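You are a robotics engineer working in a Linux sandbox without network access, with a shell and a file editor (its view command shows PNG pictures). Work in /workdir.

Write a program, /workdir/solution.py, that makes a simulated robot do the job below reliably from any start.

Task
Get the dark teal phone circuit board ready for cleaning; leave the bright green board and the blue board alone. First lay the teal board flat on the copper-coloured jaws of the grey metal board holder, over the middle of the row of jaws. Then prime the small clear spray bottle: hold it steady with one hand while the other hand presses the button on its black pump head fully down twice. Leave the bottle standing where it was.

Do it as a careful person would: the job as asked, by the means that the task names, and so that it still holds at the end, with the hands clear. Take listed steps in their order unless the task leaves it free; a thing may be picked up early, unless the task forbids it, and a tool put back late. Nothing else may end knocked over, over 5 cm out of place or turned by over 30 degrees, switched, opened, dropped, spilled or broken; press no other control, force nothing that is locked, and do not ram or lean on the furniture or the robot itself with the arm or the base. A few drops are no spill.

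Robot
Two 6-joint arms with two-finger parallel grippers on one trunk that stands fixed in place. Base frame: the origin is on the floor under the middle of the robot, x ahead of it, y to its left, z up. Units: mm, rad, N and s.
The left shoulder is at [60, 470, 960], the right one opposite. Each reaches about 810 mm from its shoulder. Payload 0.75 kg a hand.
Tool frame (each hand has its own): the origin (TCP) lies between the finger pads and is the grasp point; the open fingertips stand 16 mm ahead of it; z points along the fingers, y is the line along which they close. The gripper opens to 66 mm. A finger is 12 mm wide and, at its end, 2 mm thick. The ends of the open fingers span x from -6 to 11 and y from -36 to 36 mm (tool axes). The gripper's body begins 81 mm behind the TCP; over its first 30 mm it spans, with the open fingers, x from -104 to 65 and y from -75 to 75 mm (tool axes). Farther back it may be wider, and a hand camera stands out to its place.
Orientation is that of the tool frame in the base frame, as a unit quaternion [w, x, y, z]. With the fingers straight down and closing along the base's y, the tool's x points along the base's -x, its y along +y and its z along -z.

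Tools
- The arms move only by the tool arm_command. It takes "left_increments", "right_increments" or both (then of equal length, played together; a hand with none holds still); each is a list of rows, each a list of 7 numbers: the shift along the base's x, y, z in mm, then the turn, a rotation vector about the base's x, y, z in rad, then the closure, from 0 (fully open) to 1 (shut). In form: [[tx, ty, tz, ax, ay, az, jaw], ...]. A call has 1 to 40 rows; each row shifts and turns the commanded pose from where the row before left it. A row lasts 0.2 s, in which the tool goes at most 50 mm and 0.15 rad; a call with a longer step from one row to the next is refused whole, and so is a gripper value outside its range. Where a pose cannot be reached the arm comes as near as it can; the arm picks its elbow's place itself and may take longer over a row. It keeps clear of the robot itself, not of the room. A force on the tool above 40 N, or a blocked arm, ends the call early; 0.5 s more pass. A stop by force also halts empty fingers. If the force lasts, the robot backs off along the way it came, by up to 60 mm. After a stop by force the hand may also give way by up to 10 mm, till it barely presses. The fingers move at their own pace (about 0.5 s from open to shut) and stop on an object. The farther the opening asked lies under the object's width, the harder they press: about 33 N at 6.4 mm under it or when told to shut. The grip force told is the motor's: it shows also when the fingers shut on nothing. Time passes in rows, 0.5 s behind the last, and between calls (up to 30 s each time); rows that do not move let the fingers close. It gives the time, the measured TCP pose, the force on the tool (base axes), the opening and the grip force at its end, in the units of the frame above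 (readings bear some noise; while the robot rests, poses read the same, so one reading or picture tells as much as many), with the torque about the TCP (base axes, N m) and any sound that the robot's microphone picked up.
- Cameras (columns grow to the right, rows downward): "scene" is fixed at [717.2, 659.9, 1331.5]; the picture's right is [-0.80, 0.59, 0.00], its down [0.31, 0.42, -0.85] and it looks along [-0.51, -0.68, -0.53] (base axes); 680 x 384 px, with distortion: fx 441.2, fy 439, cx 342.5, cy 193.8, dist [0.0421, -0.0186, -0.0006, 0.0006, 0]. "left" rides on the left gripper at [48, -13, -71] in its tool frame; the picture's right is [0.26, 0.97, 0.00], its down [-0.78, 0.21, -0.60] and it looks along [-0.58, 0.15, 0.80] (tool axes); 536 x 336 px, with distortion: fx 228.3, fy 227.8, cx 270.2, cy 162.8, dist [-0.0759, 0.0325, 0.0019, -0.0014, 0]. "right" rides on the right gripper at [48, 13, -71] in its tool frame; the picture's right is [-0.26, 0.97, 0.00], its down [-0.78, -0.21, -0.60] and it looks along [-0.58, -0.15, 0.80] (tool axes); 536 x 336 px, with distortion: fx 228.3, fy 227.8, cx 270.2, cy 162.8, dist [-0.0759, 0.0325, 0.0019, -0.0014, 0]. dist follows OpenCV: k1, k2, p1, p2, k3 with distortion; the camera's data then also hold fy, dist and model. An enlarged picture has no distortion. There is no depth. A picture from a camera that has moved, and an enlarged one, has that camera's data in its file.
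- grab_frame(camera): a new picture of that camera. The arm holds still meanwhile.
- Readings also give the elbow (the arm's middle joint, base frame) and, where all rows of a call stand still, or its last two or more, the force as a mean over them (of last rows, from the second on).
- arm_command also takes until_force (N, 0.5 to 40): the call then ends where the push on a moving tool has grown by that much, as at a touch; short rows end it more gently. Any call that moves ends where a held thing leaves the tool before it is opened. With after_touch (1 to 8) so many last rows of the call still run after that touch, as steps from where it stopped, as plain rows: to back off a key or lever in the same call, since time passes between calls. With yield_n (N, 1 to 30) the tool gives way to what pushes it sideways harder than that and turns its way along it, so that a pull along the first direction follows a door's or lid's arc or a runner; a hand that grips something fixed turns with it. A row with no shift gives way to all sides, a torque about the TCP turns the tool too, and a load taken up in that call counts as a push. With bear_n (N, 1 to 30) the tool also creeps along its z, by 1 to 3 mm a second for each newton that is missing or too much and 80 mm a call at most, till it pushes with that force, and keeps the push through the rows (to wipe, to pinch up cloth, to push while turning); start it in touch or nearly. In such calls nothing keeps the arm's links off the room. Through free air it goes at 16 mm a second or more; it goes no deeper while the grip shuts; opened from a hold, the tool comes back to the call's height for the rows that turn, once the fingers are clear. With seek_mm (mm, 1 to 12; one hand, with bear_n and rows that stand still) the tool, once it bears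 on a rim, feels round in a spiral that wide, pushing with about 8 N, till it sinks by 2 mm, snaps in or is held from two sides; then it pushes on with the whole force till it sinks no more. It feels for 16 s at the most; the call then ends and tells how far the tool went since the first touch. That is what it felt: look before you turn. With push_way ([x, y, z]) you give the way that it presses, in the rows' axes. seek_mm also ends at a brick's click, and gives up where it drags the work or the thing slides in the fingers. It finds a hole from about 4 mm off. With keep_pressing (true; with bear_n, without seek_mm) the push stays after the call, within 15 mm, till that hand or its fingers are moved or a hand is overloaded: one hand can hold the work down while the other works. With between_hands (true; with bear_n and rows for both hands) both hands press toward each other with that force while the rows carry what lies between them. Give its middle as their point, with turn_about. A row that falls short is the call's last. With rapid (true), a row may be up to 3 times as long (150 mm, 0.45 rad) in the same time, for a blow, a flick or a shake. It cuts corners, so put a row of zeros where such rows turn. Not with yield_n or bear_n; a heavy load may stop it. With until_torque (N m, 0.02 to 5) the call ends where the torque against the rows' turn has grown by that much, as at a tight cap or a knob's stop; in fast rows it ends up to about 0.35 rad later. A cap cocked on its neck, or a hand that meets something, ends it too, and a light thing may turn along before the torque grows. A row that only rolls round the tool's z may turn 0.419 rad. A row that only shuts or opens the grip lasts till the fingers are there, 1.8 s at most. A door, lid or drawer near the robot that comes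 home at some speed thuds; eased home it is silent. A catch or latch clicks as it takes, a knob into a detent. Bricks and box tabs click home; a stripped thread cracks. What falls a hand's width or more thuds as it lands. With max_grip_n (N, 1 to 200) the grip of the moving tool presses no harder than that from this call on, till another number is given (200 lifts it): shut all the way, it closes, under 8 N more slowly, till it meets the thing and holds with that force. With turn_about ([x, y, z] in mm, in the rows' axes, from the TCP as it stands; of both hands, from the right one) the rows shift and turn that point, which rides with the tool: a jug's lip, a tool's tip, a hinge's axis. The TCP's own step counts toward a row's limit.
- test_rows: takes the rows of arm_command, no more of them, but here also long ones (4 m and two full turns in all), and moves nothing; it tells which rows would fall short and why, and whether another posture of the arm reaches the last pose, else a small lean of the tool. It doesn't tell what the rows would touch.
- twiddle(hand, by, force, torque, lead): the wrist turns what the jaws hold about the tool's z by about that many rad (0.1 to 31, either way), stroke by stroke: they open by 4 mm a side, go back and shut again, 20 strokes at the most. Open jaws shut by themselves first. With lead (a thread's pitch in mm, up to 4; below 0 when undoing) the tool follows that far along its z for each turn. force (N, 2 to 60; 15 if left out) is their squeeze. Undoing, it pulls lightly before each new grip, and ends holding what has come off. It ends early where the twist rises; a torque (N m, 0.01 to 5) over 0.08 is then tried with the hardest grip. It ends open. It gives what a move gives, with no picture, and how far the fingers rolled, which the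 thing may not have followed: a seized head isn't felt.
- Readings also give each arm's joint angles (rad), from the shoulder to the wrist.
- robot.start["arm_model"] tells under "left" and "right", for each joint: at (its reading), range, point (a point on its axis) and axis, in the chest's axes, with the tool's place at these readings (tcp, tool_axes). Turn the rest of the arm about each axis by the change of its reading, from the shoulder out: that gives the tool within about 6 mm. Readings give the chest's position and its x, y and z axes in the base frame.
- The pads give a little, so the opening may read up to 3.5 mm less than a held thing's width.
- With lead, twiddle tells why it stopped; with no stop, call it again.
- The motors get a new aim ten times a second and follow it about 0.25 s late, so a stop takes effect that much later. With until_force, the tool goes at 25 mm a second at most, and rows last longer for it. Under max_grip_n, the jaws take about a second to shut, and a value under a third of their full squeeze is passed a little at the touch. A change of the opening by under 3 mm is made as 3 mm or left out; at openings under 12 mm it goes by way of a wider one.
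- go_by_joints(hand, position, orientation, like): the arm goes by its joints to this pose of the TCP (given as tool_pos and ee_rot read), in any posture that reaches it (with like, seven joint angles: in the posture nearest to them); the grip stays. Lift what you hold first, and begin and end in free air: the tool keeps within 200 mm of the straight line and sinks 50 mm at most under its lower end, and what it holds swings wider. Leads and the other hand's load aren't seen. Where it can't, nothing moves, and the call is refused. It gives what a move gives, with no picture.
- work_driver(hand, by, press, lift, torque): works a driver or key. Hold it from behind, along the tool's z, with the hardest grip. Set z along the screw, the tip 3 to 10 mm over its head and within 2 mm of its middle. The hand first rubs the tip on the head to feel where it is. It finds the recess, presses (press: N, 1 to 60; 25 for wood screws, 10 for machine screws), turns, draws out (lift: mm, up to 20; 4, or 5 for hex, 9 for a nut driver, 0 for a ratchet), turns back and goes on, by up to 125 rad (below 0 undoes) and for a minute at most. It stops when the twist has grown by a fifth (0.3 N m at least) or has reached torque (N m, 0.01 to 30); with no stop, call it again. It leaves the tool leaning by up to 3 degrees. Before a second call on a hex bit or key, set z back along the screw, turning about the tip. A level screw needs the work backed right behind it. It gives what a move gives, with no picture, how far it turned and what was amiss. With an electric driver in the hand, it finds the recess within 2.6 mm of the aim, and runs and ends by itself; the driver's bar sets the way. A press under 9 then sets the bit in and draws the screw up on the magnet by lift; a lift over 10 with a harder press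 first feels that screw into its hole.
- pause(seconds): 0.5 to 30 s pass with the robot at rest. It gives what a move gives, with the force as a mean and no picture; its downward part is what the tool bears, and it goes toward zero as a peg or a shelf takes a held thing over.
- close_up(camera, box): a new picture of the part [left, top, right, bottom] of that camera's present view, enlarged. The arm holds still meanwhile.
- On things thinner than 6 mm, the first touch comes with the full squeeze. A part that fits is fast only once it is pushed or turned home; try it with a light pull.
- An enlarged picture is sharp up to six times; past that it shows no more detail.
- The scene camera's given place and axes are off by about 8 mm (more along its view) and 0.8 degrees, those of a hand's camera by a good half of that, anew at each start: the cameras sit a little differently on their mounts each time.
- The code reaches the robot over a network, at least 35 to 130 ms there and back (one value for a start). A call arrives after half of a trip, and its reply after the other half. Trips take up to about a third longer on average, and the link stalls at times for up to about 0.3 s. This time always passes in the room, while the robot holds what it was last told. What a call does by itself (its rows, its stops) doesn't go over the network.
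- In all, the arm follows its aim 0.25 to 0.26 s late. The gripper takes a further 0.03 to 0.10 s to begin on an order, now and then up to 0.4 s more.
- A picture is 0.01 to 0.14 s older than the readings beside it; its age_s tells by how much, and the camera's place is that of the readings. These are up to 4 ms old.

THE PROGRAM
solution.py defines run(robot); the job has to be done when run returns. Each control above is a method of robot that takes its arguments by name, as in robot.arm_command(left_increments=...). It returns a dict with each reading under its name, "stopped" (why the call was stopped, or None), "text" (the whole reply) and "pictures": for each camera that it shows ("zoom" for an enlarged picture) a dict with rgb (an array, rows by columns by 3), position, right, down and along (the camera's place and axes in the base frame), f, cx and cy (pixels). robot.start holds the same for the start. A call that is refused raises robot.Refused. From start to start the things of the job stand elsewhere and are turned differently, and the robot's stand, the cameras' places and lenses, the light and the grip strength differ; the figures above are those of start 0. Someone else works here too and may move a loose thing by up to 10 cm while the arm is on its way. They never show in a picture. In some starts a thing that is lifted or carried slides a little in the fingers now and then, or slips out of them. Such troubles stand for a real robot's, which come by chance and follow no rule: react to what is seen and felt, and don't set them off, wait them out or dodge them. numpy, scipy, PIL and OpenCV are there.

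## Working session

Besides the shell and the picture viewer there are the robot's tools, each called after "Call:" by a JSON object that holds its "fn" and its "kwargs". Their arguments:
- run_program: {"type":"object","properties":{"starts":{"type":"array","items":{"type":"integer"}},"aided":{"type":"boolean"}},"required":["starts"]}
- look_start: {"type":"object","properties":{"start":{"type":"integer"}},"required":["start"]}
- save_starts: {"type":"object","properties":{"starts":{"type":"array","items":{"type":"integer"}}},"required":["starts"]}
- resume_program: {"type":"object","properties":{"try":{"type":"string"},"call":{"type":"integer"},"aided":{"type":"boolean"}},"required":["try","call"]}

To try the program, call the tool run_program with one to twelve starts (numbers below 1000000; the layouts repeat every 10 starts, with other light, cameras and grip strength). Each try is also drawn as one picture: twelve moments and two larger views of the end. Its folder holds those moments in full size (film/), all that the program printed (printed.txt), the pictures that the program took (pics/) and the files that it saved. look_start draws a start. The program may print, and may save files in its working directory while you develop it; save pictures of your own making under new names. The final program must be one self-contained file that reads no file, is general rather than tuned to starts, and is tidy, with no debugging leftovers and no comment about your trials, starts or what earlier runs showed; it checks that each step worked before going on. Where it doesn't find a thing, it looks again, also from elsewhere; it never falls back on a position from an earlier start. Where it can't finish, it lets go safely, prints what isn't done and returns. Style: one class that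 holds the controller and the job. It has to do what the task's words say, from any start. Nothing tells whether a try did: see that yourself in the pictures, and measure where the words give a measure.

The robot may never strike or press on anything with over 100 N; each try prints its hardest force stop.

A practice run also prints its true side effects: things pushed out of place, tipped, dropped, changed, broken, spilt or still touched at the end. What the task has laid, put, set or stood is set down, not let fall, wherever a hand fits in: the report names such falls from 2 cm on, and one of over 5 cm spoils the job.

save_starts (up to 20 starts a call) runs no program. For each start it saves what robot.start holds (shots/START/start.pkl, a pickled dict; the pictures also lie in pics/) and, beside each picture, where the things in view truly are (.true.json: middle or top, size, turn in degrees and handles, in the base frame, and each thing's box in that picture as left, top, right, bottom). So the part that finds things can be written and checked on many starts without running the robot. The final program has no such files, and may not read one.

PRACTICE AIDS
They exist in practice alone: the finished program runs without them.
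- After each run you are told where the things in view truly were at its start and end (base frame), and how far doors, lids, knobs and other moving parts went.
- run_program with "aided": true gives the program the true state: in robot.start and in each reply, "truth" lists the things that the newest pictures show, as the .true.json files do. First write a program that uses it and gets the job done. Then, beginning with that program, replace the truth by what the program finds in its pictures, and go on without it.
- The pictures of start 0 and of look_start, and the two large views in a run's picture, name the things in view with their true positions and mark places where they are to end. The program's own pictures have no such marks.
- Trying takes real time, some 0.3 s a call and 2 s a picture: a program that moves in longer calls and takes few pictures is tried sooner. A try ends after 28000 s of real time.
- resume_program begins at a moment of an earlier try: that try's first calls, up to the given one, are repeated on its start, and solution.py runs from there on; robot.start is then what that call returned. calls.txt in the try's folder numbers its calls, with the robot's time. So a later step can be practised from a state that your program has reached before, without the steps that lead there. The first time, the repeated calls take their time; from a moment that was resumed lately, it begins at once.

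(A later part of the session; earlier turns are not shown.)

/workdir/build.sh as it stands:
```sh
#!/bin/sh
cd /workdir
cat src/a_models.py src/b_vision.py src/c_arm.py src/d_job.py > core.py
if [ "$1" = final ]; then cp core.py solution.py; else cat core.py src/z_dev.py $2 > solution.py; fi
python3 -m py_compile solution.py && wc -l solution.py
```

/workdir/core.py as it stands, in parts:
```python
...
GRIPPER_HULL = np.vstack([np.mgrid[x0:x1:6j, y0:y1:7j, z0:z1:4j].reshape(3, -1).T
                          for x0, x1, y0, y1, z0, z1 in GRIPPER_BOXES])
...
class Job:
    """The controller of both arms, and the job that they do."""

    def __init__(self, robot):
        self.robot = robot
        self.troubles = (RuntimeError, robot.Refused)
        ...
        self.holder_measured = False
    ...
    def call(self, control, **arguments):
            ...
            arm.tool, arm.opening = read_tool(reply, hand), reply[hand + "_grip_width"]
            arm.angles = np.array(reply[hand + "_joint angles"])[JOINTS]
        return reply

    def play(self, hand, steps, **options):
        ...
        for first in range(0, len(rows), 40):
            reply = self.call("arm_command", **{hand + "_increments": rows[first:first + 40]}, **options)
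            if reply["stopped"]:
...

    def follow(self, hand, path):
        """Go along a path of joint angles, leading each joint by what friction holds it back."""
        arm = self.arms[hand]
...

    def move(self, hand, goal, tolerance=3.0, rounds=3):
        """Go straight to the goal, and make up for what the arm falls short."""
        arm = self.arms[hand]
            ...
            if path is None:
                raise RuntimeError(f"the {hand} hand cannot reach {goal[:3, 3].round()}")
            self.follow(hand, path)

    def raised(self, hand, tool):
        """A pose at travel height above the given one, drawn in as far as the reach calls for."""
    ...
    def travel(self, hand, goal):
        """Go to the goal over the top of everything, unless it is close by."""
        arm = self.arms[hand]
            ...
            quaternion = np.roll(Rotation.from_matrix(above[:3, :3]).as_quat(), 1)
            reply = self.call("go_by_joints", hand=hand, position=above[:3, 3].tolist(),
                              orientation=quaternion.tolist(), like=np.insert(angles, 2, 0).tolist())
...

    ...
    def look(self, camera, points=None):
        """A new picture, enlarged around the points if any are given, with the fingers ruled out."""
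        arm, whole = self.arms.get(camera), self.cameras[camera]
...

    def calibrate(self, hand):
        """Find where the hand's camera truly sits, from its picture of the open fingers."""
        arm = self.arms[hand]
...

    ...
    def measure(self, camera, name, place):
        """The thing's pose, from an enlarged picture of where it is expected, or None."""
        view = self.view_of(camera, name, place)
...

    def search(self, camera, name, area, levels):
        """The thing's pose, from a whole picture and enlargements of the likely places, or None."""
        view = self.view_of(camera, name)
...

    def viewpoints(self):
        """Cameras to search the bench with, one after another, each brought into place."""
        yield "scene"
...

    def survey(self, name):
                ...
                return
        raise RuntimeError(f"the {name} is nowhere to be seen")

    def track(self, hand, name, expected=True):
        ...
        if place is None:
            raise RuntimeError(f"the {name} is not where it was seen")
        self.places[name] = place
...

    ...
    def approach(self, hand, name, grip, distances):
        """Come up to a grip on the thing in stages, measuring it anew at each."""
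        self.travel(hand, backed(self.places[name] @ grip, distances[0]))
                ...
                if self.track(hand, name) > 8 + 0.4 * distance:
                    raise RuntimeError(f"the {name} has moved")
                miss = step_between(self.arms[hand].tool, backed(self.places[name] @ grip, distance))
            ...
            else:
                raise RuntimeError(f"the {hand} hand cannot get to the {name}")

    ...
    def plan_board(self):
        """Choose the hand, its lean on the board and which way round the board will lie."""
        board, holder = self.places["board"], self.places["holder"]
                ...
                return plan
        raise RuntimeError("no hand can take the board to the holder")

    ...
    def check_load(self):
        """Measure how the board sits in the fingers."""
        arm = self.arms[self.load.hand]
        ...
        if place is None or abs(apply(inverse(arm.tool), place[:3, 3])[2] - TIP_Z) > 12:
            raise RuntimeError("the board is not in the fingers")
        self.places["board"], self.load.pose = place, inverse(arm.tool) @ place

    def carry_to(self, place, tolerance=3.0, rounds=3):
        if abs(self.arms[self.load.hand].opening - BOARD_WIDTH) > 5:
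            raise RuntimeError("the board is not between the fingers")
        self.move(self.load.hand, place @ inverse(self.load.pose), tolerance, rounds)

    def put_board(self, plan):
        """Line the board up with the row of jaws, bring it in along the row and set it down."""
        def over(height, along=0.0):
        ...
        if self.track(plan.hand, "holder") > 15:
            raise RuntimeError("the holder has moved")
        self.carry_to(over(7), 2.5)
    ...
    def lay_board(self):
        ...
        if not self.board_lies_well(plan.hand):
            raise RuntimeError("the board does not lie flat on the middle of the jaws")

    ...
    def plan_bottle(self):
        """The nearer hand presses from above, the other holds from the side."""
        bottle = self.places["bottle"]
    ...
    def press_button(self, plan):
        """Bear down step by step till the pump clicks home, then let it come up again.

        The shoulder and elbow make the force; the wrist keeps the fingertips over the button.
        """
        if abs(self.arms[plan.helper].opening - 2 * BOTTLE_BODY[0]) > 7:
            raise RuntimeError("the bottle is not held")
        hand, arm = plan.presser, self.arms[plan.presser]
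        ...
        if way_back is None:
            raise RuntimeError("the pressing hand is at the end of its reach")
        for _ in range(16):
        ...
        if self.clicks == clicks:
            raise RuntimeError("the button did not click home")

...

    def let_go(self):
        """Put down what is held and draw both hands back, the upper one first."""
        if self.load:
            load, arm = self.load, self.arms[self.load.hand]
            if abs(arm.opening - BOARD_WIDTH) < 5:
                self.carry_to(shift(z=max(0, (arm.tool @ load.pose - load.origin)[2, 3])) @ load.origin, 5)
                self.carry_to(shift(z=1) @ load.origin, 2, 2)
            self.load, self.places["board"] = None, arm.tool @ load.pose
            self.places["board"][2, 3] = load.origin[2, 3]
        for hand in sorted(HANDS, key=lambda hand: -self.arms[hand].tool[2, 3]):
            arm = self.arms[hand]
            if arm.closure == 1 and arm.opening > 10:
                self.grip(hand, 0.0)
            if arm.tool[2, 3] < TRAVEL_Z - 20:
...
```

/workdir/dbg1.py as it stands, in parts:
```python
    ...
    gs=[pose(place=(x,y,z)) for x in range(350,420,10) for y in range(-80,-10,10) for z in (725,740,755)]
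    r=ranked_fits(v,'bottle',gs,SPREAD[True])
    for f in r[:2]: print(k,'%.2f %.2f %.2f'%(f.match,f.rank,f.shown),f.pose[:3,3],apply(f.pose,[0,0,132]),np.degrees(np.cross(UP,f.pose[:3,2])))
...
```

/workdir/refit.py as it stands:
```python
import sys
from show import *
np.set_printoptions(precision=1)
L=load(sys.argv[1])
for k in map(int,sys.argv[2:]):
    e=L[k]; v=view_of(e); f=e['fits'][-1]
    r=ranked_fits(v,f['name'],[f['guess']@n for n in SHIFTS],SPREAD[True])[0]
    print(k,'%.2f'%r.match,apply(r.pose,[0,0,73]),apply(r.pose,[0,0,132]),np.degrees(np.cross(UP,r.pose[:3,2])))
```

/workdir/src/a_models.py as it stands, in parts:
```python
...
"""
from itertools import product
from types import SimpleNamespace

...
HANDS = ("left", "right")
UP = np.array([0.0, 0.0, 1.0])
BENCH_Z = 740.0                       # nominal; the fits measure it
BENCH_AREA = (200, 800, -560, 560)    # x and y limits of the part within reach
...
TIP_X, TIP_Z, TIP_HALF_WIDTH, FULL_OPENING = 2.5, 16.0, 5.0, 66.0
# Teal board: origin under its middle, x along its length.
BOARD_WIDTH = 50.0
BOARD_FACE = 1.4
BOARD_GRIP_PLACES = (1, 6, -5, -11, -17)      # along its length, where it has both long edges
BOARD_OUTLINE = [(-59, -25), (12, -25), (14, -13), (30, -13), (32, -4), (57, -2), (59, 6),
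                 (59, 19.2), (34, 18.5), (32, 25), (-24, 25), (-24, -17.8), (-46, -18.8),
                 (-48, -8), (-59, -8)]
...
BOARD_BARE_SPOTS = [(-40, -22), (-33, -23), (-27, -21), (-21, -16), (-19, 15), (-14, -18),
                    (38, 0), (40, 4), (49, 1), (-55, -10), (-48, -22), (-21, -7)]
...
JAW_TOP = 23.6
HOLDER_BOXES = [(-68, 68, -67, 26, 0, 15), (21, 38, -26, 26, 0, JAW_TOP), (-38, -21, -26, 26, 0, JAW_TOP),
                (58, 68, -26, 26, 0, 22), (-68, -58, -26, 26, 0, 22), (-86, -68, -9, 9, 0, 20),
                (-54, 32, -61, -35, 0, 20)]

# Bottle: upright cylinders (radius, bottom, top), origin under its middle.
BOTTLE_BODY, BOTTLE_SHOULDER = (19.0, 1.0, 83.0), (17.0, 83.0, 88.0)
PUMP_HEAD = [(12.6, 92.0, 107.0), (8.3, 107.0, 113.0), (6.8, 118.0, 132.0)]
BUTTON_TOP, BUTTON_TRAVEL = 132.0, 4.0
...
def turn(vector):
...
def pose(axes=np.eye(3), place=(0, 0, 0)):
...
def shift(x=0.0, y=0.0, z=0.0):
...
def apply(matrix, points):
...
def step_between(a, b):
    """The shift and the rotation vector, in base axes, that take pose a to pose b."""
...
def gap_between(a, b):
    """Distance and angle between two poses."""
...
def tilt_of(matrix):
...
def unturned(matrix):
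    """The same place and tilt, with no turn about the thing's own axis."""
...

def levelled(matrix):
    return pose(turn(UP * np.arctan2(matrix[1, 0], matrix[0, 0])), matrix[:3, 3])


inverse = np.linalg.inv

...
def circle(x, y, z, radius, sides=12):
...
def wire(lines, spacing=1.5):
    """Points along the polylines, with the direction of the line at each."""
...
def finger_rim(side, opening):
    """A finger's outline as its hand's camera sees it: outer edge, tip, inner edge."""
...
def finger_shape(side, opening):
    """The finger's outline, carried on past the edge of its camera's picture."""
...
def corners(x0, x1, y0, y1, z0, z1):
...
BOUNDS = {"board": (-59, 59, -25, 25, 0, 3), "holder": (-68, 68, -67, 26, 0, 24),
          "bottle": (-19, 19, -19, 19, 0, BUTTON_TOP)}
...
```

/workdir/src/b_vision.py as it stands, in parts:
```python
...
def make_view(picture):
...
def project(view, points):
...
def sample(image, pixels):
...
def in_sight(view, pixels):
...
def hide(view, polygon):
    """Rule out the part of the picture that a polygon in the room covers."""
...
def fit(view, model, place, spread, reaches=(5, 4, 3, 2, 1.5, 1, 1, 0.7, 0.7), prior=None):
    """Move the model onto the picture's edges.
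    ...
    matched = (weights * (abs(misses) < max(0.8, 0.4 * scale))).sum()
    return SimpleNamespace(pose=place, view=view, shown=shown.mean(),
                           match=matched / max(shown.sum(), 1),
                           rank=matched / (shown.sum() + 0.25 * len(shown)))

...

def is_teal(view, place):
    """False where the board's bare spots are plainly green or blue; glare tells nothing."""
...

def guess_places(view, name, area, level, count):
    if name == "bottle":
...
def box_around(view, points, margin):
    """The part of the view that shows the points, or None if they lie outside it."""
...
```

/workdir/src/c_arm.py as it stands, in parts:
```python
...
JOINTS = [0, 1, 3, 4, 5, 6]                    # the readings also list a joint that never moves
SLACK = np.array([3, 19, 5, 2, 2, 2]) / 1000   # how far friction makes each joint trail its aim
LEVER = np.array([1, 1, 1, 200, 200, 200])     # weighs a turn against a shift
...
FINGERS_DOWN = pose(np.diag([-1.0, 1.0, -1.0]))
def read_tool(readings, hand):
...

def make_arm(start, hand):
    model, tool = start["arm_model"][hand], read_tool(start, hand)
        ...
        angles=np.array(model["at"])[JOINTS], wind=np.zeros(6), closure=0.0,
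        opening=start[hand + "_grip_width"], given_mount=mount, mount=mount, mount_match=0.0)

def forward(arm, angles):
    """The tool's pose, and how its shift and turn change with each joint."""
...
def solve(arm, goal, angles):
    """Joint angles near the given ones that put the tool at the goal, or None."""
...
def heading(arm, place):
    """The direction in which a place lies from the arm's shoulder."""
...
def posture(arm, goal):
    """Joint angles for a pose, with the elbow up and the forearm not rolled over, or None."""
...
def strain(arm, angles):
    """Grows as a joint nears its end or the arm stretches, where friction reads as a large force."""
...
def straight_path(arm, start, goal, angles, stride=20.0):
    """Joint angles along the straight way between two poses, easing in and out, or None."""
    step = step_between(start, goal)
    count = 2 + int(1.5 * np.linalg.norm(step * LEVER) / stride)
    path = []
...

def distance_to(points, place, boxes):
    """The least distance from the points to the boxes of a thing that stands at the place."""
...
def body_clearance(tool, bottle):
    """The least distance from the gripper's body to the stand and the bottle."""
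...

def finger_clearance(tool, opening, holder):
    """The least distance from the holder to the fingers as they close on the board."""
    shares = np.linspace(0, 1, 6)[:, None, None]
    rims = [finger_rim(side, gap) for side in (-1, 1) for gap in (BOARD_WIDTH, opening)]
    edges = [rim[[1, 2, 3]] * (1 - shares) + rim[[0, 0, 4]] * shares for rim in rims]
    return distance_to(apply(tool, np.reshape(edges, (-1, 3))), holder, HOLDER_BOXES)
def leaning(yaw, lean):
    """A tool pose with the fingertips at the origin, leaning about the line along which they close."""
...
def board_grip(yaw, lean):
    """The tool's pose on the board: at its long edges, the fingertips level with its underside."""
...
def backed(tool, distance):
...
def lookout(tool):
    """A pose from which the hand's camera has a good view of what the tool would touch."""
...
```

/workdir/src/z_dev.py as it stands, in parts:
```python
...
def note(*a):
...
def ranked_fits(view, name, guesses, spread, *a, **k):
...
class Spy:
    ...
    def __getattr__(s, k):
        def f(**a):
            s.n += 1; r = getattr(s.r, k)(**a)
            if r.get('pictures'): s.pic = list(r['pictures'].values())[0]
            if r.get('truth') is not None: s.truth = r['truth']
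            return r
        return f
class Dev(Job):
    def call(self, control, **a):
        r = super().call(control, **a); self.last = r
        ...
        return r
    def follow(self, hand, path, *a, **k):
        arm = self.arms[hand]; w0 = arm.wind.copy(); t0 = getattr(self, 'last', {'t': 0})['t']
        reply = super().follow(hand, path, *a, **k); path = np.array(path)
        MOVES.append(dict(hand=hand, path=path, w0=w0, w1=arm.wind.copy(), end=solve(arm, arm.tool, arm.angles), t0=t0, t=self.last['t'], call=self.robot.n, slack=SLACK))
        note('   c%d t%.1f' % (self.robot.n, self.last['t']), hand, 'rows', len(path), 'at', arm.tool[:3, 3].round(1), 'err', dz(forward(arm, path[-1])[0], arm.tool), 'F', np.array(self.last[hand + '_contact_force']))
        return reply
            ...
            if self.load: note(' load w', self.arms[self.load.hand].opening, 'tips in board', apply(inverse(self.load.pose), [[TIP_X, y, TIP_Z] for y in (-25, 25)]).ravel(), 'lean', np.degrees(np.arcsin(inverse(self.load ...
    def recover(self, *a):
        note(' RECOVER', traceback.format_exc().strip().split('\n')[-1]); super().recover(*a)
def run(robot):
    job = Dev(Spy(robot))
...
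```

```bash
cd /workdir && mkdir -p old && cp -r src old/src_011 && python3 - <<'EOF'
import re
p='src/a_models.py'; s=open(p).read()
s=s.replace('''BOARD_WIDTH = 50.0
BOARD_FACE = 1.4
BOARD_GRIP_PLACES = (1, 6, -5, -11, -17)      # along its length, where it has both long edges
''','''BOARD_FACE = 1.4
BOARD_PINCHES = [(1, 0, 50), (6, 0, 50), (-5, 0, 50), (-11, 0, 50), (-17, 0, 50),
                 (45, 7.9, 22), (-53, -16.5, 17)]      # x, y and width where its edges face each other
''')
s=s.replace('''HOLDER_BOXES = [(-68, 68, -67, 26, 0, 15), (21, 38, -26, 26, 0, JAW_TOP), (-38, -21, -26, 26, 0, JAW_TOP),
                (58, 68, -26, 26, 0, 22), (-68, -58, -26, 26, 0, 22), (-86, -68, -9, 9, 0, 20),
                (-54, 32, -61, -35, 0, 20)]
''','''HOLDER_BOXES = [(-68, 68, -67, 26, 0, 15), (-54, 32, -61, -35, 0, 20), (-86, -68, -9, 9, 0, 20),
                (21, 26, -26, 26, 0, 19), (26, 38, -26, 26, 0, JAW_TOP), (58, 68, -26, 26, 0, 22),
                (-26, -21, -26, 26, 0, 19), (-38, -26, -26, 26, 0, JAW_TOP), (-68, -58, -26, 26, 0, 22)]
''')
s=s.replace('''def levelled(matrix):
    return pose(turn(UP * np.arctan2(matrix[1, 0], matrix[0, 0])), matrix[:3, 3])


''','')
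open(p,'w').write(s)

p='src/b_vision.py'; s=open(p).read()
s=s.replace('''    return SimpleNamespace(pose=place, view=view, shown=shown.mean(),
                           match=matched / max(shown.sum(), 1),
''','''    return SimpleNamespace(pose=place, shown=shown.mean(), match=matched / max(shown.sum(), 1),
''')
a=s.index('def is_teal'); b=s.index('def guess_places')
s=s[:a]+'''def colours_at(view, points):
    pixels = project(view, points)
    return sample(view.rgb, pixels)[0][in_sight(view, pixels)].astype(float)


def is_teal(view, board):
    """False where the board's bare spots are plainly green or blue; glare tells nothing."""
    colours = colours_at(view, apply(board, [(x, y, BOARD_FACE) for x, y in BOARD_BARE_SPOTS]))
    coloured = colours[colours[:, 1:].max(1) > 1.5 * colours[:, 0] + 5]
    if len(coloured) < 3:
        return True
    red, green, blue = np.median(coloured, axis=0)
    return 0.35 * (green - red) < blue - red < 2.5 * (green - red)


def has_black_head(view, bottle):
    inside = np.vstack([circle(0, 0, z, 0.6 * radius) for radius, bottom, top in PUMP_HEAD
                        for z in np.linspace(bottom + 2, top - 2, 3)])
    colours = colours_at(view, apply(bottle, inside))
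    black = (colours.max(1) < 115) & (np.ptp(colours, axis=1) < 24)
    return black.sum() > 0.75 * max(len(black), 20)


'''+s[b:]
open(p,'w').write(s)

p='src/c_arm.py'; s=open(p).read()
s=s.replace('''def finger_clearance(tool, opening, holder):
    """The least distance from the holder to the fingers as they close on the board."""
    shares = np.linspace(0, 1, 6)[:, None, None]
    rims = [finger_rim(side, gap) for side in (-1, 1) for gap in (BOARD_WIDTH, opening)]
''','''def finger_clearance(tool, openings, holder):
    """The least distance from the holder to the fingers at any of the openings."""
    shares = np.linspace(0, 1, 6)[:, None, None]
    rims = [finger_rim(side, opening) for side in (-1, 1) for opening in openings]
''')
open(p,'w').write(s)
EOF
cat > src/d_job.py <<'EOF'
# ---------------------------------------------------------------- the job

TRAVEL_Z = BENCH_Z + 215      # a tool this high clears everything that the job uses
LIFT = 17.0                   # how high the board is carried above what lies under it
PINCH_DEPTH = 2.5             # how far below the board's underside the fingertips are aimed
LINE_UP = 165.0               # how far from the holder's middle the board is turned into line
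BOARD_SQUEEZE, BOTTLE_SQUEEZE = 20.0, 10.0
HOLD_HEIGHT, HOLD_LEAN = 73.0, np.radians(75)
PRESSES, PRESS_STEP, PRESS_LIMIT = 2, 4.0, 35.0

LEAST_MATCH = {"board": 0.55, "holder": 0.4, "bottle": 0.45}
NEARBY = {"board": (170, (-16, 0, 16)), "holder": (170, (-16, 0, 16)),
          "bottle": (60, range(-24, 25, 3))}      # how far to each side and at what heights to seek
SPREAD = {"scene": [20, 20, 6, 0.015, 0.015, 0.2],
          "left": [15, 15, 15, 0.07, 0.07, 0.2], "right": [15, 15, 15, 0.07, 0.07, 0.2]}
SHIFTS = [np.eye(4)] + [pose(place=sign * step) for sign in (-1, 1) for step in 7 * np.eye(3)]
TURNS = [pose(turn(sign * step)) for sign in (-1, 1) for step in 0.13 * np.eye(3)]


class Job:
    """The controller of both arms, and the job that they do."""

    def __init__(self, robot):
        self.robot = robot
        self.troubles = (RuntimeError, robot.Refused)
        self.arms = {hand: make_arm(robot.start, hand) for hand in HANDS}
        self.cameras = {name: make_view(picture) for name, picture in robot.start["pictures"].items()}
        self.places = {}      # the latest pose of each thing whose place is known
        self.load = None      # while the board is held: by which hand, how, and where it came from
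        self.clicks = self.presses = 0

    # ------------------------------------------------------------ moving

    def call(self, control, **arguments):
        reply = getattr(self.robot, control)(**arguments)
        self.clicks += "click" in reply["text"]
        for hand, arm in self.arms.items():
            arm.tool, arm.opening = read_tool(reply, hand), reply[hand + "_grip_width"]
            arm.angles = np.array(reply[hand + "_joint angles"])[JOINTS]
        if reply["stopped"]:
            raise RuntimeError(f"a move was stopped: {reply['stopped']}")
        return reply

    def play(self, hand, steps, **options):
        rows = [[*map(float, step), self.arms[hand].closure] for step in steps]
        for first in range(0, len(rows), 40):
            reply = self.call("arm_command", **{hand + "_increments": rows[first:first + 40]}, **options)
        return reply

    def follow(self, hand, path):
        """Go along a path of joint angles, leading each joint by what friction holds it back."""
        arm = self.arms[hand]
        wind, arm.wind = arm.wind, np.zeros(6)      # a stop leaves no lead
        aim, steps = forward(arm, path[0] + SLACK * wind)[0], []
        for before, after in zip(path, path[1:]):
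            wind = np.clip(wind + (after - before) / 0.001, -1, 1)
            last, aim = aim, forward(arm, after + SLACK * wind)[0]
            parts = 1 + int(max(np.divide(gap_between(last, aim), (45, 0.14))))
            steps += [step_between(last, aim) / parts] * parts
        reply = self.play(hand, steps + [np.zeros(6)])
        arm.wind = wind
        return reply

    def move(self, hand, goal, tolerance=3.0, rounds=3):
        """Go straight to the goal, and make up for what the arm falls short."""
        arm = self.arms[hand]
        for _ in range(rounds):
            if distance_between(arm.tool, goal) < tolerance:
                break
            path = straight_path(arm, arm.tool, goal, arm.angles)
            if path is None:
                raise RuntimeError(f"the {hand} hand cannot reach {goal[:3, 3].round()}")
            self.follow(hand, path)

    def travel(self, hand, goal):
        """Go to the goal over the top of everything, unless it is close by."""
        arm = self.arms[hand]
        distance, angle = gap_between(arm.tool, goal)
        if distance > 110 or angle > 0.6:
            self.move(hand, raised(arm, arm.tool, TRAVEL_Z), 25)
            above = raised(arm, goal, TRAVEL_Z)
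            angles = posture(arm, above)
            if angles is None:
                raise RuntimeError(f"the {hand} hand cannot reach {goal[:3, 3].round()}")
            wind = np.clip((angles - arm.angles) / 0.03, -1, 1)
            quaternion = np.roll(Rotation.from_matrix(above[:3, :3]).as_quat(), 1)
            self.call("go_by_joints", hand=hand, position=above[:3, 3].tolist(),
                      orientation=quaternion.tolist(), like=np.insert(angles, 2, 0).tolist())
            arm.wind = wind
        self.move(hand, goal, 10)

    def park(self):
        """Take the hands back to where they began, the upper one first."""
        for hand in self.upper_first():
            self.travel(hand, self.arms[hand].home)

    def upper_first(self):
        return sorted(HANDS, key=lambda hand: -self.arms[hand].tool[2, 3])

    def grip(self, hand, opening, force=200):
        self.arms[hand].closure = 1 - opening / FULL_OPENING
        self.play(hand, np.zeros((3, 6)), max_grip_n=force)

    def holds(self, hand, width):
        return -6 < self.arms[hand].opening - width < 4

    # ------------------------------------------------------------ looking

    def look(self, camera, points=None):
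        """A new picture, enlarged around the points if any are given, with the fingers ruled out."""
        arm, whole = self.arms.get(camera), self.cameras[camera]
        if arm:
            whole.pose = arm.tool @ arm.mount
        box = None if points is None else box_around(whole, points, 12)
        if box:
            view = make_view(self.robot.close_up(camera=camera, box=box)["pictures"]["zoom"])
        else:
            view = make_view(self.robot.grab_frame(camera=camera)["pictures"][camera])
        if arm:
            arm.tool = view.pose @ inverse(arm.given_mount)
            view.pose = arm.tool @ arm.mount
            for side in (-1, 1):
                hide(view, apply(arm.tool, finger_shape(side, arm.opening)))
        return view

    def calibrate(self, hand):
        """Find where the hand's camera truly sits, from its picture of the open fingers."""
        arm = self.arms[hand]
        if arm.closure or arm.mount_match > 0.9:
            return
        fingers = wire([finger_rim(side, arm.opening) for side in (-1, 1)], 0.7)
        view = self.look(hand, apply(arm.tool, corners(-12, 20, -46, 46, 4, TIP_Z)))
        view.pose, view.clear = arm.given_mount, np.ones_like(view.clear)
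        found = max((fit(view, fingers, shift(x, y), [5, 5, 5, 0.006, 0.006, 0.006],
                         (4, 3, 2, 1.5, 1, 0.7, 0.5, 0.5), np.eye(4))
                     for x in (-8, -4, 0, 4, 8) for y in (-10, -6, -2, 2, 6, 10)), key=lambda f: f.rank)
        if found.match > arm.mount_match:
            arm.mount, arm.mount_match = inverse(found.pose) @ arm.given_mount, found.match

    def view_of(self, camera, name, place=None):
        view = self.look(camera, None if place is None else apply(place, corners(*BOUNDS[name])))
        if name == "holder" and "board" in self.places:
            hide(view, apply(self.places["board"], [(x, y, BOARD_FACE) for x, y in BOARD_OUTLINE]))
        return view

    def measure(self, camera, name, place):
        """The thing's pose, from an enlarged picture of where it is expected, or None."""
        view = self.view_of(camera, name, place)
        guesses = [place @ nudge for nudge in (SHIFTS if name == "bottle" else SHIFTS + TURNS)]
        found = ranked_fits(view, name, guesses, SPREAD[camera])[0]
        if found.match < LEAST_MATCH[name] or found.shown < 0.2:
            return None
        if name == "bottle":
            return unturned(found.pose) if has_black_head(view, found.pose) else None
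        return found.pose if name == "holder" or is_teal(view, found.pose) else None

    def search(self, camera, name, area, levels, hints=()):
        """The thing's pose, from a whole picture and enlargements of the likely places, or None."""
        view = self.view_of(camera, name)
        count = 8 if len(levels) <= 3 else 3
        guesses = [guess for level in levels for guess in guess_places(view, name, area, level, count)]
        tried = []
        for found in ranked_fits(view, name, [*hints, *guesses], SPREAD[camera]):
            if found.rank > 0.2 and all(gap_between(found.pose, other)[0] > 15 for other in tried):
                tried.append(found.pose)
                place = self.measure(camera, name, found.pose)
                if place is not None:
                    return place
        return None

    def viewpoints(self):
        """Cameras to search the bench with, one after another, each brought into place."""
        self.park()
        yield "scene"
        for hand, arm in self.arms.items():
            outward = np.sign(arm.points[1, 1])
            for x, y in ((290, 330), (400, 150)):
                self.travel(hand, shift(x, y * outward, BENCH_Z + 250) @ FINGERS_DOWN)
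                yield hand
            self.park()

    def survey(self, name):
        """Find a thing anywhere on the bench, unless its place is known."""
        if name in self.places:
            return
        for camera in self.viewpoints():
            levels = (BENCH_Z,) if camera == "scene" else BENCH_Z + np.array([-15, 0, 15])
            place = self.search(camera, name, BENCH_AREA, levels)
            if place is not None:
                sight = place[:3, 3] - self.cameras[camera].pose[:3, 3]
                sunk = max(0, BENCH_Z - place[2, 3])      # distance is what one picture tells least well
                self.places[name] = pose(place=sight * sunk / sight[2]) @ place
                return
        raise RuntimeError(f"the {name} is nowhere to be seen")

    def track(self, hand, name, expected=True):
        """Measure a thing anew with a hand's camera; gives how far it is from where it was taken to be."""
        self.calibrate(hand)
        before = self.places.pop(name)
        place = self.measure(hand, name, before) if expected else None
        if place is None:
            (x, y, z), (reach, heights) = before[:3, 3], NEARBY[name]
            area = (x - reach, x + reach, y - reach, y + reach)
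            place = self.search(hand, name, area, z + np.array(heights), [before])
        if place is None:
            raise RuntimeError(f"the {name} is not where it was seen")
        self.places[name] = place
        return gap_between(before, place)[0]

    def visit(self, hand, name, grip):
        self.travel(hand, lookout(self.places[name] @ grip))
        self.track(hand, name, expected=False)

    def approach(self, hand, name, grip, distances):
        """Come up to a grip on the thing in stages, measuring it anew at each."""
        def goal(distance):
            return backed(self.places[name] @ grip, distance)

        self.travel(hand, goal(distances[0]))
        for distance in distances:
            tolerance = 1.0 + 0.08 * distance
            for _ in range(4):
                self.move(hand, goal(distance), tolerance)
                if self.track(hand, name) > 8 + 0.4 * distance:
                    raise RuntimeError(f"the {name} has moved")
                if distance_between(self.arms[hand].tool, goal(distance)) < 2.5 * tolerance:
                    break
            else:
                raise RuntimeError(f"the {hand} hand cannot get to the {name}")

    # ------------------------------------------------------------ the board

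    def plan_board(self):
        """Choose the hand, its lean on the board and which way round the board will lie."""
        board, holder, bottle = (self.places[name] for name in ("board", "holder", "bottle"))
        plans = []
        for hand, yaw, lean, end in product(HANDS, (0, np.pi), np.radians(range(-45, 46, 5)), (0, np.pi)):
            arm, grip, seat = self.arms[hand], board_grip(yaw, lean), pose(turn(UP * end), UP * JAW_TOP)
            tools = [board @ grip, holder @ seat @ grip]
            postures = [posture(arm, tool) for tool in tools]
            cost = sum(strain(arm, angles) for angles in postures)
            if cost < np.inf:
                cost += 0.5 * max(strain(arm, posture(arm, lookout(tool))) for tool in tools)
                cost += 0.02 * max(0, 25 - min(body_clearance(tool, bottle) for tool in tools))
                cost += abs(lean) + 0.05 * abs(postures[1][5] - postures[0][5])
                plans.append(SimpleNamespace(cost=cost, hand=hand, grip=grip, seat=seat, tools=tools,
                                             angles=postures[0]))
        for plan in sorted(plans, key=lambda plan: plan.cost):
            if straight_path(self.arms[plan.hand], *plan.tools, plan.angles, 60) is not None:
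                return plan
        raise RuntimeError("no hand can take the board to the holder")

    def plan_pinch(self, grip):
        """Where to take the board, its width there, and how wide to open so as to miss the holder."""
        def merit(choice):
            (x, y, width), margin = choice
            tool = self.places["board"] @ shift(x, y, -PINCH_DEPTH) @ grip
            gap = finger_clearance(tool, (width, width + margin), self.places["holder"])
            return min(gap, 5) - 0.05 * abs(x) + 0.05 * margin

        (x, y, width), margin = max(product(BOARD_PINCHES, (16, 11, 7)), key=merit)
        return shift(x, y) @ grip, width, width + margin

    def pick_board(self, plan):
        hand = plan.hand
        self.approach(hand, "board", plan.grip, (50,))
        grip, width, opening = self.plan_pinch(plan.grip)
        self.approach(hand, "board", grip, (20,))
        if opening < FULL_OPENING:
            self.grip(hand, opening)
        self.approach(hand, "board", grip, (7,))
        self.move(hand, self.places["board"] @ shift(z=-PINCH_DEPTH) @ grip, 0, 2)
        self.grip(hand, 0, BOARD_SQUEEZE)
        self.load = SimpleNamespace(hand=hand, width=width, opening=opening, pose=inverse(grip),
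                                    origin=self.places["board"])
        self.carry_to(shift(z=LIFT) @ self.load.origin, 5)
        self.check_load()

    def check_load(self):
        """Measure how the board sits in the fingers."""
        arm = self.arms[self.load.hand]
        place = self.measure(self.load.hand, "board", arm.tool @ self.load.pose)
        if place is None or abs(apply(inverse(place) @ arm.tool, (TIP_X, 0, TIP_Z))[2]) > 10:
            raise RuntimeError("the board is not in the fingers")
        self.places["board"], self.load.pose = place, inverse(arm.tool) @ place

    def carry_to(self, place, tolerance, rounds=3):
        if not self.holds(self.load.hand, self.load.width):
            raise RuntimeError("the board is not between the fingers")
        self.move(self.load.hand, place @ inverse(self.load.pose), tolerance, rounds)

    def put_board(self, plan):
        """Line the board up with the row of jaws, bring it in along the row and set it down."""
        def over(height, along=0.0):
            return self.places["holder"] @ shift(along, 0, height) @ plan.seat

        arm = self.arms[plan.hand]
        along = apply(inverse(self.places["holder"]), self.places["board"][:3, 3])[0]
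        if abs(along) > LINE_UP - 15:
            self.carry_to(over(LIFT - JAW_TOP, LINE_UP * np.sign(along)), 8, 1)
        here = arm.tool @ self.load.pose
        self.carry_to(shift(z=max(0, (over(LIFT) - here)[2, 3])) @ here, 5, 2)
        self.carry_to(over(LIFT), 5, 2)
        self.check_load()
        if self.track(plan.hand, "holder") > 15:
            raise RuntimeError("the holder has moved")
        self.carry_to(over(7), 2.5)
        self.check_load()
        self.carry_to(over(0.5), 1.5, 2)
        self.grip(plan.hand, self.load.opening)
        self.load, self.places["board"] = None, over(0)
        self.let_go()

    def board_lies_well(self, plan):
        """Look at the holder and, from the same place, at the board on it."""
        self.visit(plan.hand, "holder", plan.seat @ plan.grip)
        if gap_between(self.places["board"], self.places["holder"])[0] > 70:
            return False
        self.track(plan.hand, "board")
        seat = inverse(self.places["holder"]) @ self.places["board"]
        return (np.hypot(*seat[:2, 3]) < 8 and abs(seat[2, 3] - JAW_TOP) < 5
                and tilt_of(seat) < 0.07 and abs(seat[1, 0]) < 0.2)

    def lay_board(self):
        """Lay the board on the jaws, unless it lies there."""
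        for name in ("bottle", "board", "holder"):
            self.survey(name)
        plan = self.plan_board()
        self.visit(plan.hand, "board", plan.grip)
        plan = self.plan_board()
        if self.board_lies_well(plan):
            return
        self.approach(plan.hand, "holder", plan.seat @ plan.grip, (45,))
        self.pick_board(plan)
        self.put_board(plan)
        if not self.board_lies_well(plan):
            raise RuntimeError("the board does not lie flat on the middle of the jaws")

    # ------------------------------------------------------------ the bottle

    def plan_bottle(self):
        """The nearer hand presses from above, the other holds from the side."""
        bottle = self.places["bottle"]
        presser, helper = sorted(HANDS, key=lambda hand: np.linalg.norm(
            self.arms[hand].points[1] - bottle[:3, 3]))
        arm = self.arms[presser]
        presses = {lean: shift(z=BUTTON_TOP) @ leaning(heading(arm, bottle), -lean)
                   for lean in np.radians(range(0, 31, 3))}
        lean = min(presses, key=lambda lean: lean + strain(arm, posture(arm, bottle @ presses[lean])))
        hold = shift(z=HOLD_HEIGHT) @ leaning(heading(self.arms[helper], bottle), -HOLD_LEAN) @ shift(z=TIP_Z)
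        return SimpleNamespace(presser=presser, helper=helper, press=presses[lean], hold=hold)

    def hold_bottle(self, plan):
        as_the_presser_sees_it = self.places["bottle"]
        self.visit(plan.helper, "bottle", plan.hold)
        self.approach(plan.helper, "bottle", plan.hold, (70, 35, 0))
        self.grip(plan.helper, 0, BOTTLE_SQUEEZE)
        self.places["bottle"] = as_the_presser_sees_it

    def press_button(self, plan):
        """Bear down step by step till the pump clicks home, then let it come up again.

        The shoulder and elbow make the force; the wrist keeps the fingertips over the button.
        """
        if not self.holds(plan.helper, 2 * BOTTLE_BODY[0]):
            raise RuntimeError("the bottle is not held")
        hand, arm = plan.presser, self.arms[plan.presser]
        top, clicks = self.places["bottle"] @ plan.press, self.clicks
        try:
            self.move(hand, shift(z=3) @ top, 2, 2)
            aim, way_back = arm.angles, straight_path(arm, arm.tool, backed(top, 12), arm.angles)
            if way_back is None:
                raise RuntimeError("the pressing hand is at the end of its reach")
            for _ in range(16):
                home = self.clicks > clicks
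                jacobian, miss = forward(arm, arm.angles)[1], step_between(arm.tool, top)
                change = np.linalg.solve(jacobian, [0, 0, -PRESS_STEP, 0, 0, 0]) * [1, 1, 1, 0, 0, 0]
                change[3:5] = np.linalg.solve(jacobian[:2, 3:5], miss[:2])
                force = self.follow(hand, [aim, aim + change / 2, aim + change])[hand + "_contact_force"]
                aim = aim + change
                if home or force[2] > PRESS_LIMIT or (top - arm.tool)[2, 3] > 3 * BUTTON_TRAVEL:
                    break
        finally:
            self.presses += self.clicks > clicks
        self.follow(hand, np.vstack([np.linspace(aim, way_back[0], 4)[:-1], way_back]))
        if self.clicks == clicks:
            raise RuntimeError("the button did not click home")

    def prime_bottle(self):
        """Hold the bottle, make the presses that are still due, and see that it is left standing."""
        self.survey("bottle")
        plan, bottle = self.plan_bottle(), self.places["bottle"]
        for hand, tool in ((plan.helper, backed(bottle @ plan.hold, 130)),
                           (plan.presser, backed(bottle @ plan.press, 90))):
            self.travel(hand, raised(self.arms[hand], tool, TRAVEL_Z))
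        self.track(plan.presser, "bottle", expected=False)
        if self.presses < PRESSES:
            self.hold_bottle(plan)
            self.grip(plan.presser, 0)
            self.approach(plan.presser, "bottle", plan.press, (50, 25))
            while self.presses < PRESSES:
                self.approach(plan.presser, "bottle", plan.press, (12,))
                self.press_button(plan)
            self.let_go()
            self.track(plan.presser, "bottle")
        if tilt_of(self.places["bottle"]) > 0.25:
            raise RuntimeError("the bottle does not stand upright")
        self.travel(plan.presser, self.arms[plan.presser].home)

    # ------------------------------------------------------------ the whole job

    def put_back(self):
        """Set the board down where it came from; if it has slipped, note where to look for it."""
        load, arm = self.load, self.arms[self.load.hand]
        with suppress(*self.troubles):
            height = max(0, (arm.tool @ load.pose - load.origin)[2, 3])
            self.carry_to(shift(z=height) @ load.origin, 5)
            self.carry_to(shift(z=1) @ load.origin, 2, 2)
        here = arm.tool @ load.pose
        self.load, self.places["board"] = None, shift(z=BENCH_Z + JAW_TOP / 2 - here[2, 3]) @ here
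        self.grip(load.hand, load.opening)

    def let_go(self):
        """Put down what is held, draw the hands back and open them."""
        if self.load:
            with suppress(*self.troubles):
                self.put_back()
        for hand in self.upper_first():
            arm = self.arms[hand]
            with suppress(*self.troubles):
                if arm.closure == 1 and arm.opening > 10:
                    self.grip(hand, FULL_OPENING)
                if arm.tool[2, 3] < TRAVEL_Z - 30:
                    self.move(hand, backed(arm.tool, 70), 15, 2)
                if arm.closure:
                    self.grip(hand, FULL_OPENING)

    def attempt(self, step, tries):
        for _ in range(tries):
            try:
                step()
                return True
            except self.troubles as trouble:
                print(f"Letting go, since {trouble}.")
                self.let_go()
        return False

    def run(self):
        if not self.attempt(self.lay_board, 10):
            print("Not done: the teal board is not on the holder, and the bottle is not primed.")
        elif not self.attempt(self.prime_bottle, 6):
            print(f"Not done: the bottle had {self.presses} of {PRESSES} presses and may not stand as it did.")
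        elif not self.attempt(self.lay_board, 4):
            print("Not done: the teal board no longer lies on the holder.")
        else:
            print("Done: the teal board lies on the holder and the bottle is primed.")
        self.attempt(self.park, 2)


def run(robot):
    Job(robot).run()
EOF
python3 - <<'EOF'
p='/workdir/src/c_arm.py'; s=open(p).read()
s=s.replace('''def make_arm(start, hand):''','''def distance_between(a, b):
    """One number for how far apart two tool poses are."""
    return np.linalg.norm(step_between(a, b) * LEVER)


def make_arm(start, hand):''')
s=s.replace('''    count = 2 + int(1.5 * np.linalg.norm(step * LEVER) / stride)''','''    count = 2 + int(1.5 * distance_between(start, goal) / stride)''')
s=s.replace('''def distance_to(points''','''def raised(arm, tool, level):
    """The tool's pose lifted to a level, and drawn in as far as the arm's reach calls for."""
    rise = max(0, level - tool[2, 3])
    poses = [shift(*turn(UP * heading(arm, tool)) @ [-pull, 0, rise]) @ tool for pull in (0, 20, 40, 60, 80)]
    return min(poses, key=lambda above: round(strain(arm, posture(arm, above)), 1))


def distance_to(points''')
open(p,'w').write(s)
p='/workdir/src/a_models.py'; s=open(p).read()
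s=s.replace('from itertools import product\n','from contextlib import suppress\nfrom itertools import product\n')
open(p,'w').write(s)
p='/workdir/src/z_dev.py'; s=open(p).read()
s=s.replace('''            s.n += 1; r = getattr(s.r, k)(**a)
''','''            s.n += 1; r = getattr(s.r, k)(**a)
            if 'left_tool_pos' in r:
                s.last = r
                extra = [l for l in r['text'].split('\\n') if l and not l.startswith(('stops so far', 'stopped in', 't:', 'left_', 'right_', 'chest', 'left joints', 'right joints', 'truth'))]
                if k in ('arm_command', 'go_by_joints') and (extra or r['stopped']): note('   !', s.n, k, r['t'], r['stopped'], extra, 'F', r['left_contact_force'], r['right_contact_force'], 'at', r['left_tool_pos'], r['right_tool_pos'])
''')
a=s.index("    def call(self, control"); b=s.index("    def follow(self")
s=s[:a]+"    last = property(lambda self: getattr(self.robot, '__dict__').get('last', {'t': 0}))\n"+s[b:]
s=s.replace("t0 = getattr(self, 'last', {'t': 0})['t']","t0 = self.last['t']")
a=s.index("    def recover(self"); b=s.index("def run(robot)")
s=s[:a]+'''    def let_go(self):
        import sys
        if sys.exc_info()[0]: note(' RECOVER', traceback.format_exc().strip().split('\\n')[-1], [f.name for f in traceback.extract_tb(sys.exc_info()[2])][1:5])
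        super().let_go()
    def plan_pinch(self, grip):
        r = super().plan_pinch(grip); note(' pinch', (r[0] @ inverse(grip))[:2, 3], r[1:]); return r
    def board_lies_well(self, plan):
        r = super().board_lies_well(plan); seat = inverse(self.places['holder']) @ self.places['board']
        note(' SEAT', r, seat[:3, 3], 'tilt %.1f yaw %.1f' % (np.degrees(tilt_of(seat)), np.degrees(np.arcsin(seat[1, 0])))); return r
    def press_button(self, plan):
        note(' PRESS top', (self.places['bottle'] @ plan.press)[:3, 3], 'elbow %.2f' % self.arms[plan.presser].angles[2], 'lean %.0f' % np.degrees(np.arccos(-plan.press[2, 2]))); super().press_button(plan)
'''+s[b:]
open(p,'w').write(s)
EOF
sed -i 's/SPREAD\[True\]/SPREAD["left"]/' refit.py dbg1.py; ./build.sh && cat > dbg3.py <<'EOF'
from show import *
import glob,time,os
np.set_printoptions(precision=1,suppress=True)
cases=[('011_start7',24,22),('011_start7',30,28),('011_start7',37,35),('011_start0',24,22),('011_start0',32,30),('011_start0',41,39),('011_start2',30,28),('010_start1',7,3),('011_start7',22,1),('011_start0',22,1),('011_start2',28,1),('010_start1',3,1)]
for run,k,kb in cases:
    L=load(run); v=view_of(L[k]); before=unturned(L[kb]['fits'][-1]['pose']); 
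    if L[kb]['cam']=='scene':
        sight=before[:3,3]-L[kb]['pose'][:3,3]; before=pose(place=sight*max(0,740-before[2,3])/sight[2])@before
    x,y,z=before[:3,3]; t0=time.time()
    G=[g for h in NEARBY['bottle'][1] for g in guess_places(v,'bottle',(x-60,x+60,y-60,y+60),z+h,3)]
    t1=time.time(); F=ranked_fits(v,'bottle',[before]+G,SPREAD['left'])
    print(run,k,before[:3,3],'->',[(round(float(f.match),2),f.pose[:3,3].round().tolist(),bool(has_black_head(v,f.pose))) for f in F[:3]],'%.1f %.1f'%(t1-t0,time.time()-t1))
EOF
python3 dbg3.py
```

```text
1112 solution.py
011_start7 24 [369.  -29.2 739.4] -> [(0.7, [389.0, -51.0, 740.0], True), (0.69, [389.0, -51.0, 740.0], True), (0.68, [389.0, -50.0, 740.0], True)] 3.0 1.4
011_start7 30 [367.3 -30.1 742.1] -> [(0.62, [389.0, -50.0, 740.0], True), (0.62, [389.0, -50.0, 740.0], True), (0.59, [389.0, -50.0, 740.0], True)] 2.8 1.4
011_start7 37 [368.7 -29.  739.7] -> [(0.64, [389.0, -51.0, 740.0], True), (0.62, [389.0, -50.0, 740.0], True), (0.6, [388.0, -50.0, 740.0], True)] 2.7 1.4
011_start0 24 [485.  -35.6 737.1] -> [(0.63, [493.0, -45.0, 733.0], True), (0.63, [494.0, -46.0, 733.0], True), (0.62, [491.0, -44.0, 733.0], True)] 2.7 1.4
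011_start0 32 [484.8 -35.2 736.4] -> [(0.69, [495.0, -48.0, 733.0], True), (0.68, [495.0, -49.0, 733.0], True), (0.68, [495.0, -49.0, 733.0], True)] 2.8 1.4
011_start0 41 [484.3 -35.6 737.4] -> [(0.69, [496.0, -48.0, 733.0], True), (0.68, [496.0, -48.0, 733.0], True), (0.68, [495.0, -48.0, 733.0], True)] 2.7 1.4
011_start2 30 [ 484.3 -101.1  736.6] -> [(0.72, [506.0, -84.0, 734.0], True), (0.7, [504.0, -84.0, 734.0], True), (0.7, [504.0, -84.0, 734.0], True)] 2.8 1.3
010_start1 7 [ 449.7 -113.   734.3] -> [(0.69, [426.0, -113.0, 734.0], True), (0.69, [426.0, -113.0, 734.0], True), (0.69, [426.0, -113.0, 734.0], True)] 2.9 1.4
011_start7 22 [392.4 -33.5 740. ] -> [(0.72, [369.0, -29.0, 739.0], True), (0.71, [368.0, -29.0, 740.0], True), (0.71, [369.0, -29.0, 739.0], True)] 2.4 1.2
011_start0 22 [464.5 -65.7 740. ] -> [(0.82, [485.0, -36.0, 737.0], True), (0.82, [485.0, -36.0, 737.0], True), (0.82, [485.0, -36.0, 737.0], True)] 2.4 1.3
011_start2 28 [ 477.3 -105.3  742. ] -> [(0.75, [484.0, -101.0, 736.0], True), (0.71, [484.0, -101.0, 738.0], True), (0.7, [486.0, -101.0, 733.0], True)] 2.4 1.3
010_start1 3 [421.8 -96.5 740. ] -> [(0.75, [449.0, -113.0, 735.0], True), (0.74, [449.0, -113.0, 734.0], True), (0.73, [449.0, -113.0, 735.0], True)] 2.5 1.2
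```

```bash
cd /workdir && cat > dbg4.py <<'EOF'
from test_scene import *
class R: 
    Refused=KeyError
for s in (0,1,2,3,7):
    R.start=pickle.load(open(f'shots/{s}/start.pkl','rb')); J=Job(R)
    t=json.load(open(f'shots/{s}/pics/000_scene.true.json'))['things']
    g=lambda n:[x for x in t if x['name']==n]
    b=[x for x in g('phone mainboard') if x['centre'][1]>0][0]; h=g('board holder jaws')[0]; o=g('small spray bottle')[0]
    J.places=dict(board=pose(turn(UP*np.radians(b['yaw'])),[*b['centre'][:2],740]),holder=pose(turn(UP*-np.pi/2),[*h['top'][:2],740]),bottle=pose(place=[*o['centre'][:2],740]))
    p=J.plan_board(); q=J.plan_bottle(); B=J.places['bottle']; arm=J.arms['left']
    A=raised(arm,lookout(p.tools[1]),TRAVEL_Z); C=raised(arm,backed(B@q.hold,130),TRAVEL_Z); D=raised(arm,backed(B@q.hold,70),TRAVEL_Z)
    pts=np.vstack([GRIPPER_HULL,finger_rim(1,66),finger_rim(-1,66)])
    out=[]
    for a,b_ in ((A,C),(D,A),(arm.home,raised(arm,lookout(p.tools[0]),TRAVEL_Z)),(raised(arm,lookout(p.tools[0]),TRAVEL_Z),A),(A,arm.home)):
        qa,qb=posture(arm,a),posture(arm,b_)
        T=[forward(arm,x)[0] for x in np.linspace(qa,qb,30)]
        out.append((round(min(distance_to(apply(x,pts),B,[BOUNDS['bottle']]) for x in T)),round(min(apply(x,pts)[:,2].min() for x in T)),round(min(body_clearance(x,shift(5000)) for x in T)),round(float(qa[2]),2),round(float(qb[2]),2)))
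    ra=J.arms['right']; P=B@q.press
    print(s,out,'press elbow',[round(float(posture(ra,x)[2]),2) for x in (P,backed(P,50),raised(ra,backed(P,90),TRAVEL_Z))],'lean',np.degrees(np.arccos(-P[2,2])).round())
EOF
python3 dbg4.py
```

```text
0 [(67, 895, 97, 0.96, 2.09), (46, 896, 109, 1.84, 0.96), (306, 938, 150, 1.43, 2.07), (188, 938, 150, 2.07, 0.96), (188, 938, 198, 0.96, 1.43)] press elbow [0.93, 0.91, 1.02] lean 12.0
1 [(74, 897, 74, 1.04, 2.05), (50, 898, 96, 1.8, 1.04), (299, 938, 202, 1.26, 1.43), (190, 938, 186, 1.43, 1.04), (190, 938, 180, 1.04, 1.26)] press elbow [1.13, 1.02, 1.05] lean 0.0
2 [(87, 888, 101, 0.98, 1.93), (70, 889, 111, 1.66, 0.98), (300, 940, 177, 1.46, 1.82), (179, 940, 177, 1.82, 0.98), (179, 940, 187, 0.98, 1.46)] press elbow [0.93, 0.83, 1.06] lean 3.0
3 [(69, 887, 61, 0.98, 2.15), (60, 888, 71, 1.91, 0.98), (258, 939, 150, 1.2, 1.87), (142, 939, 150, 1.87, 0.98), (142, 939, 160, 0.98, 1.2)] press elbow [1.35, 1.26, 1.15] lean 0.0
7 [(54, 890, 59, 1.13, 2.32), (33, 890, 68, 2.09, 1.13), (293, 939, 155, 1.43, 2.09), (161, 939, 155, 2.09, 1.13), (161, 939, 166, 1.13, 1.43)] press elbow [1.1, 0.98, 1.02] lean 0.0
```

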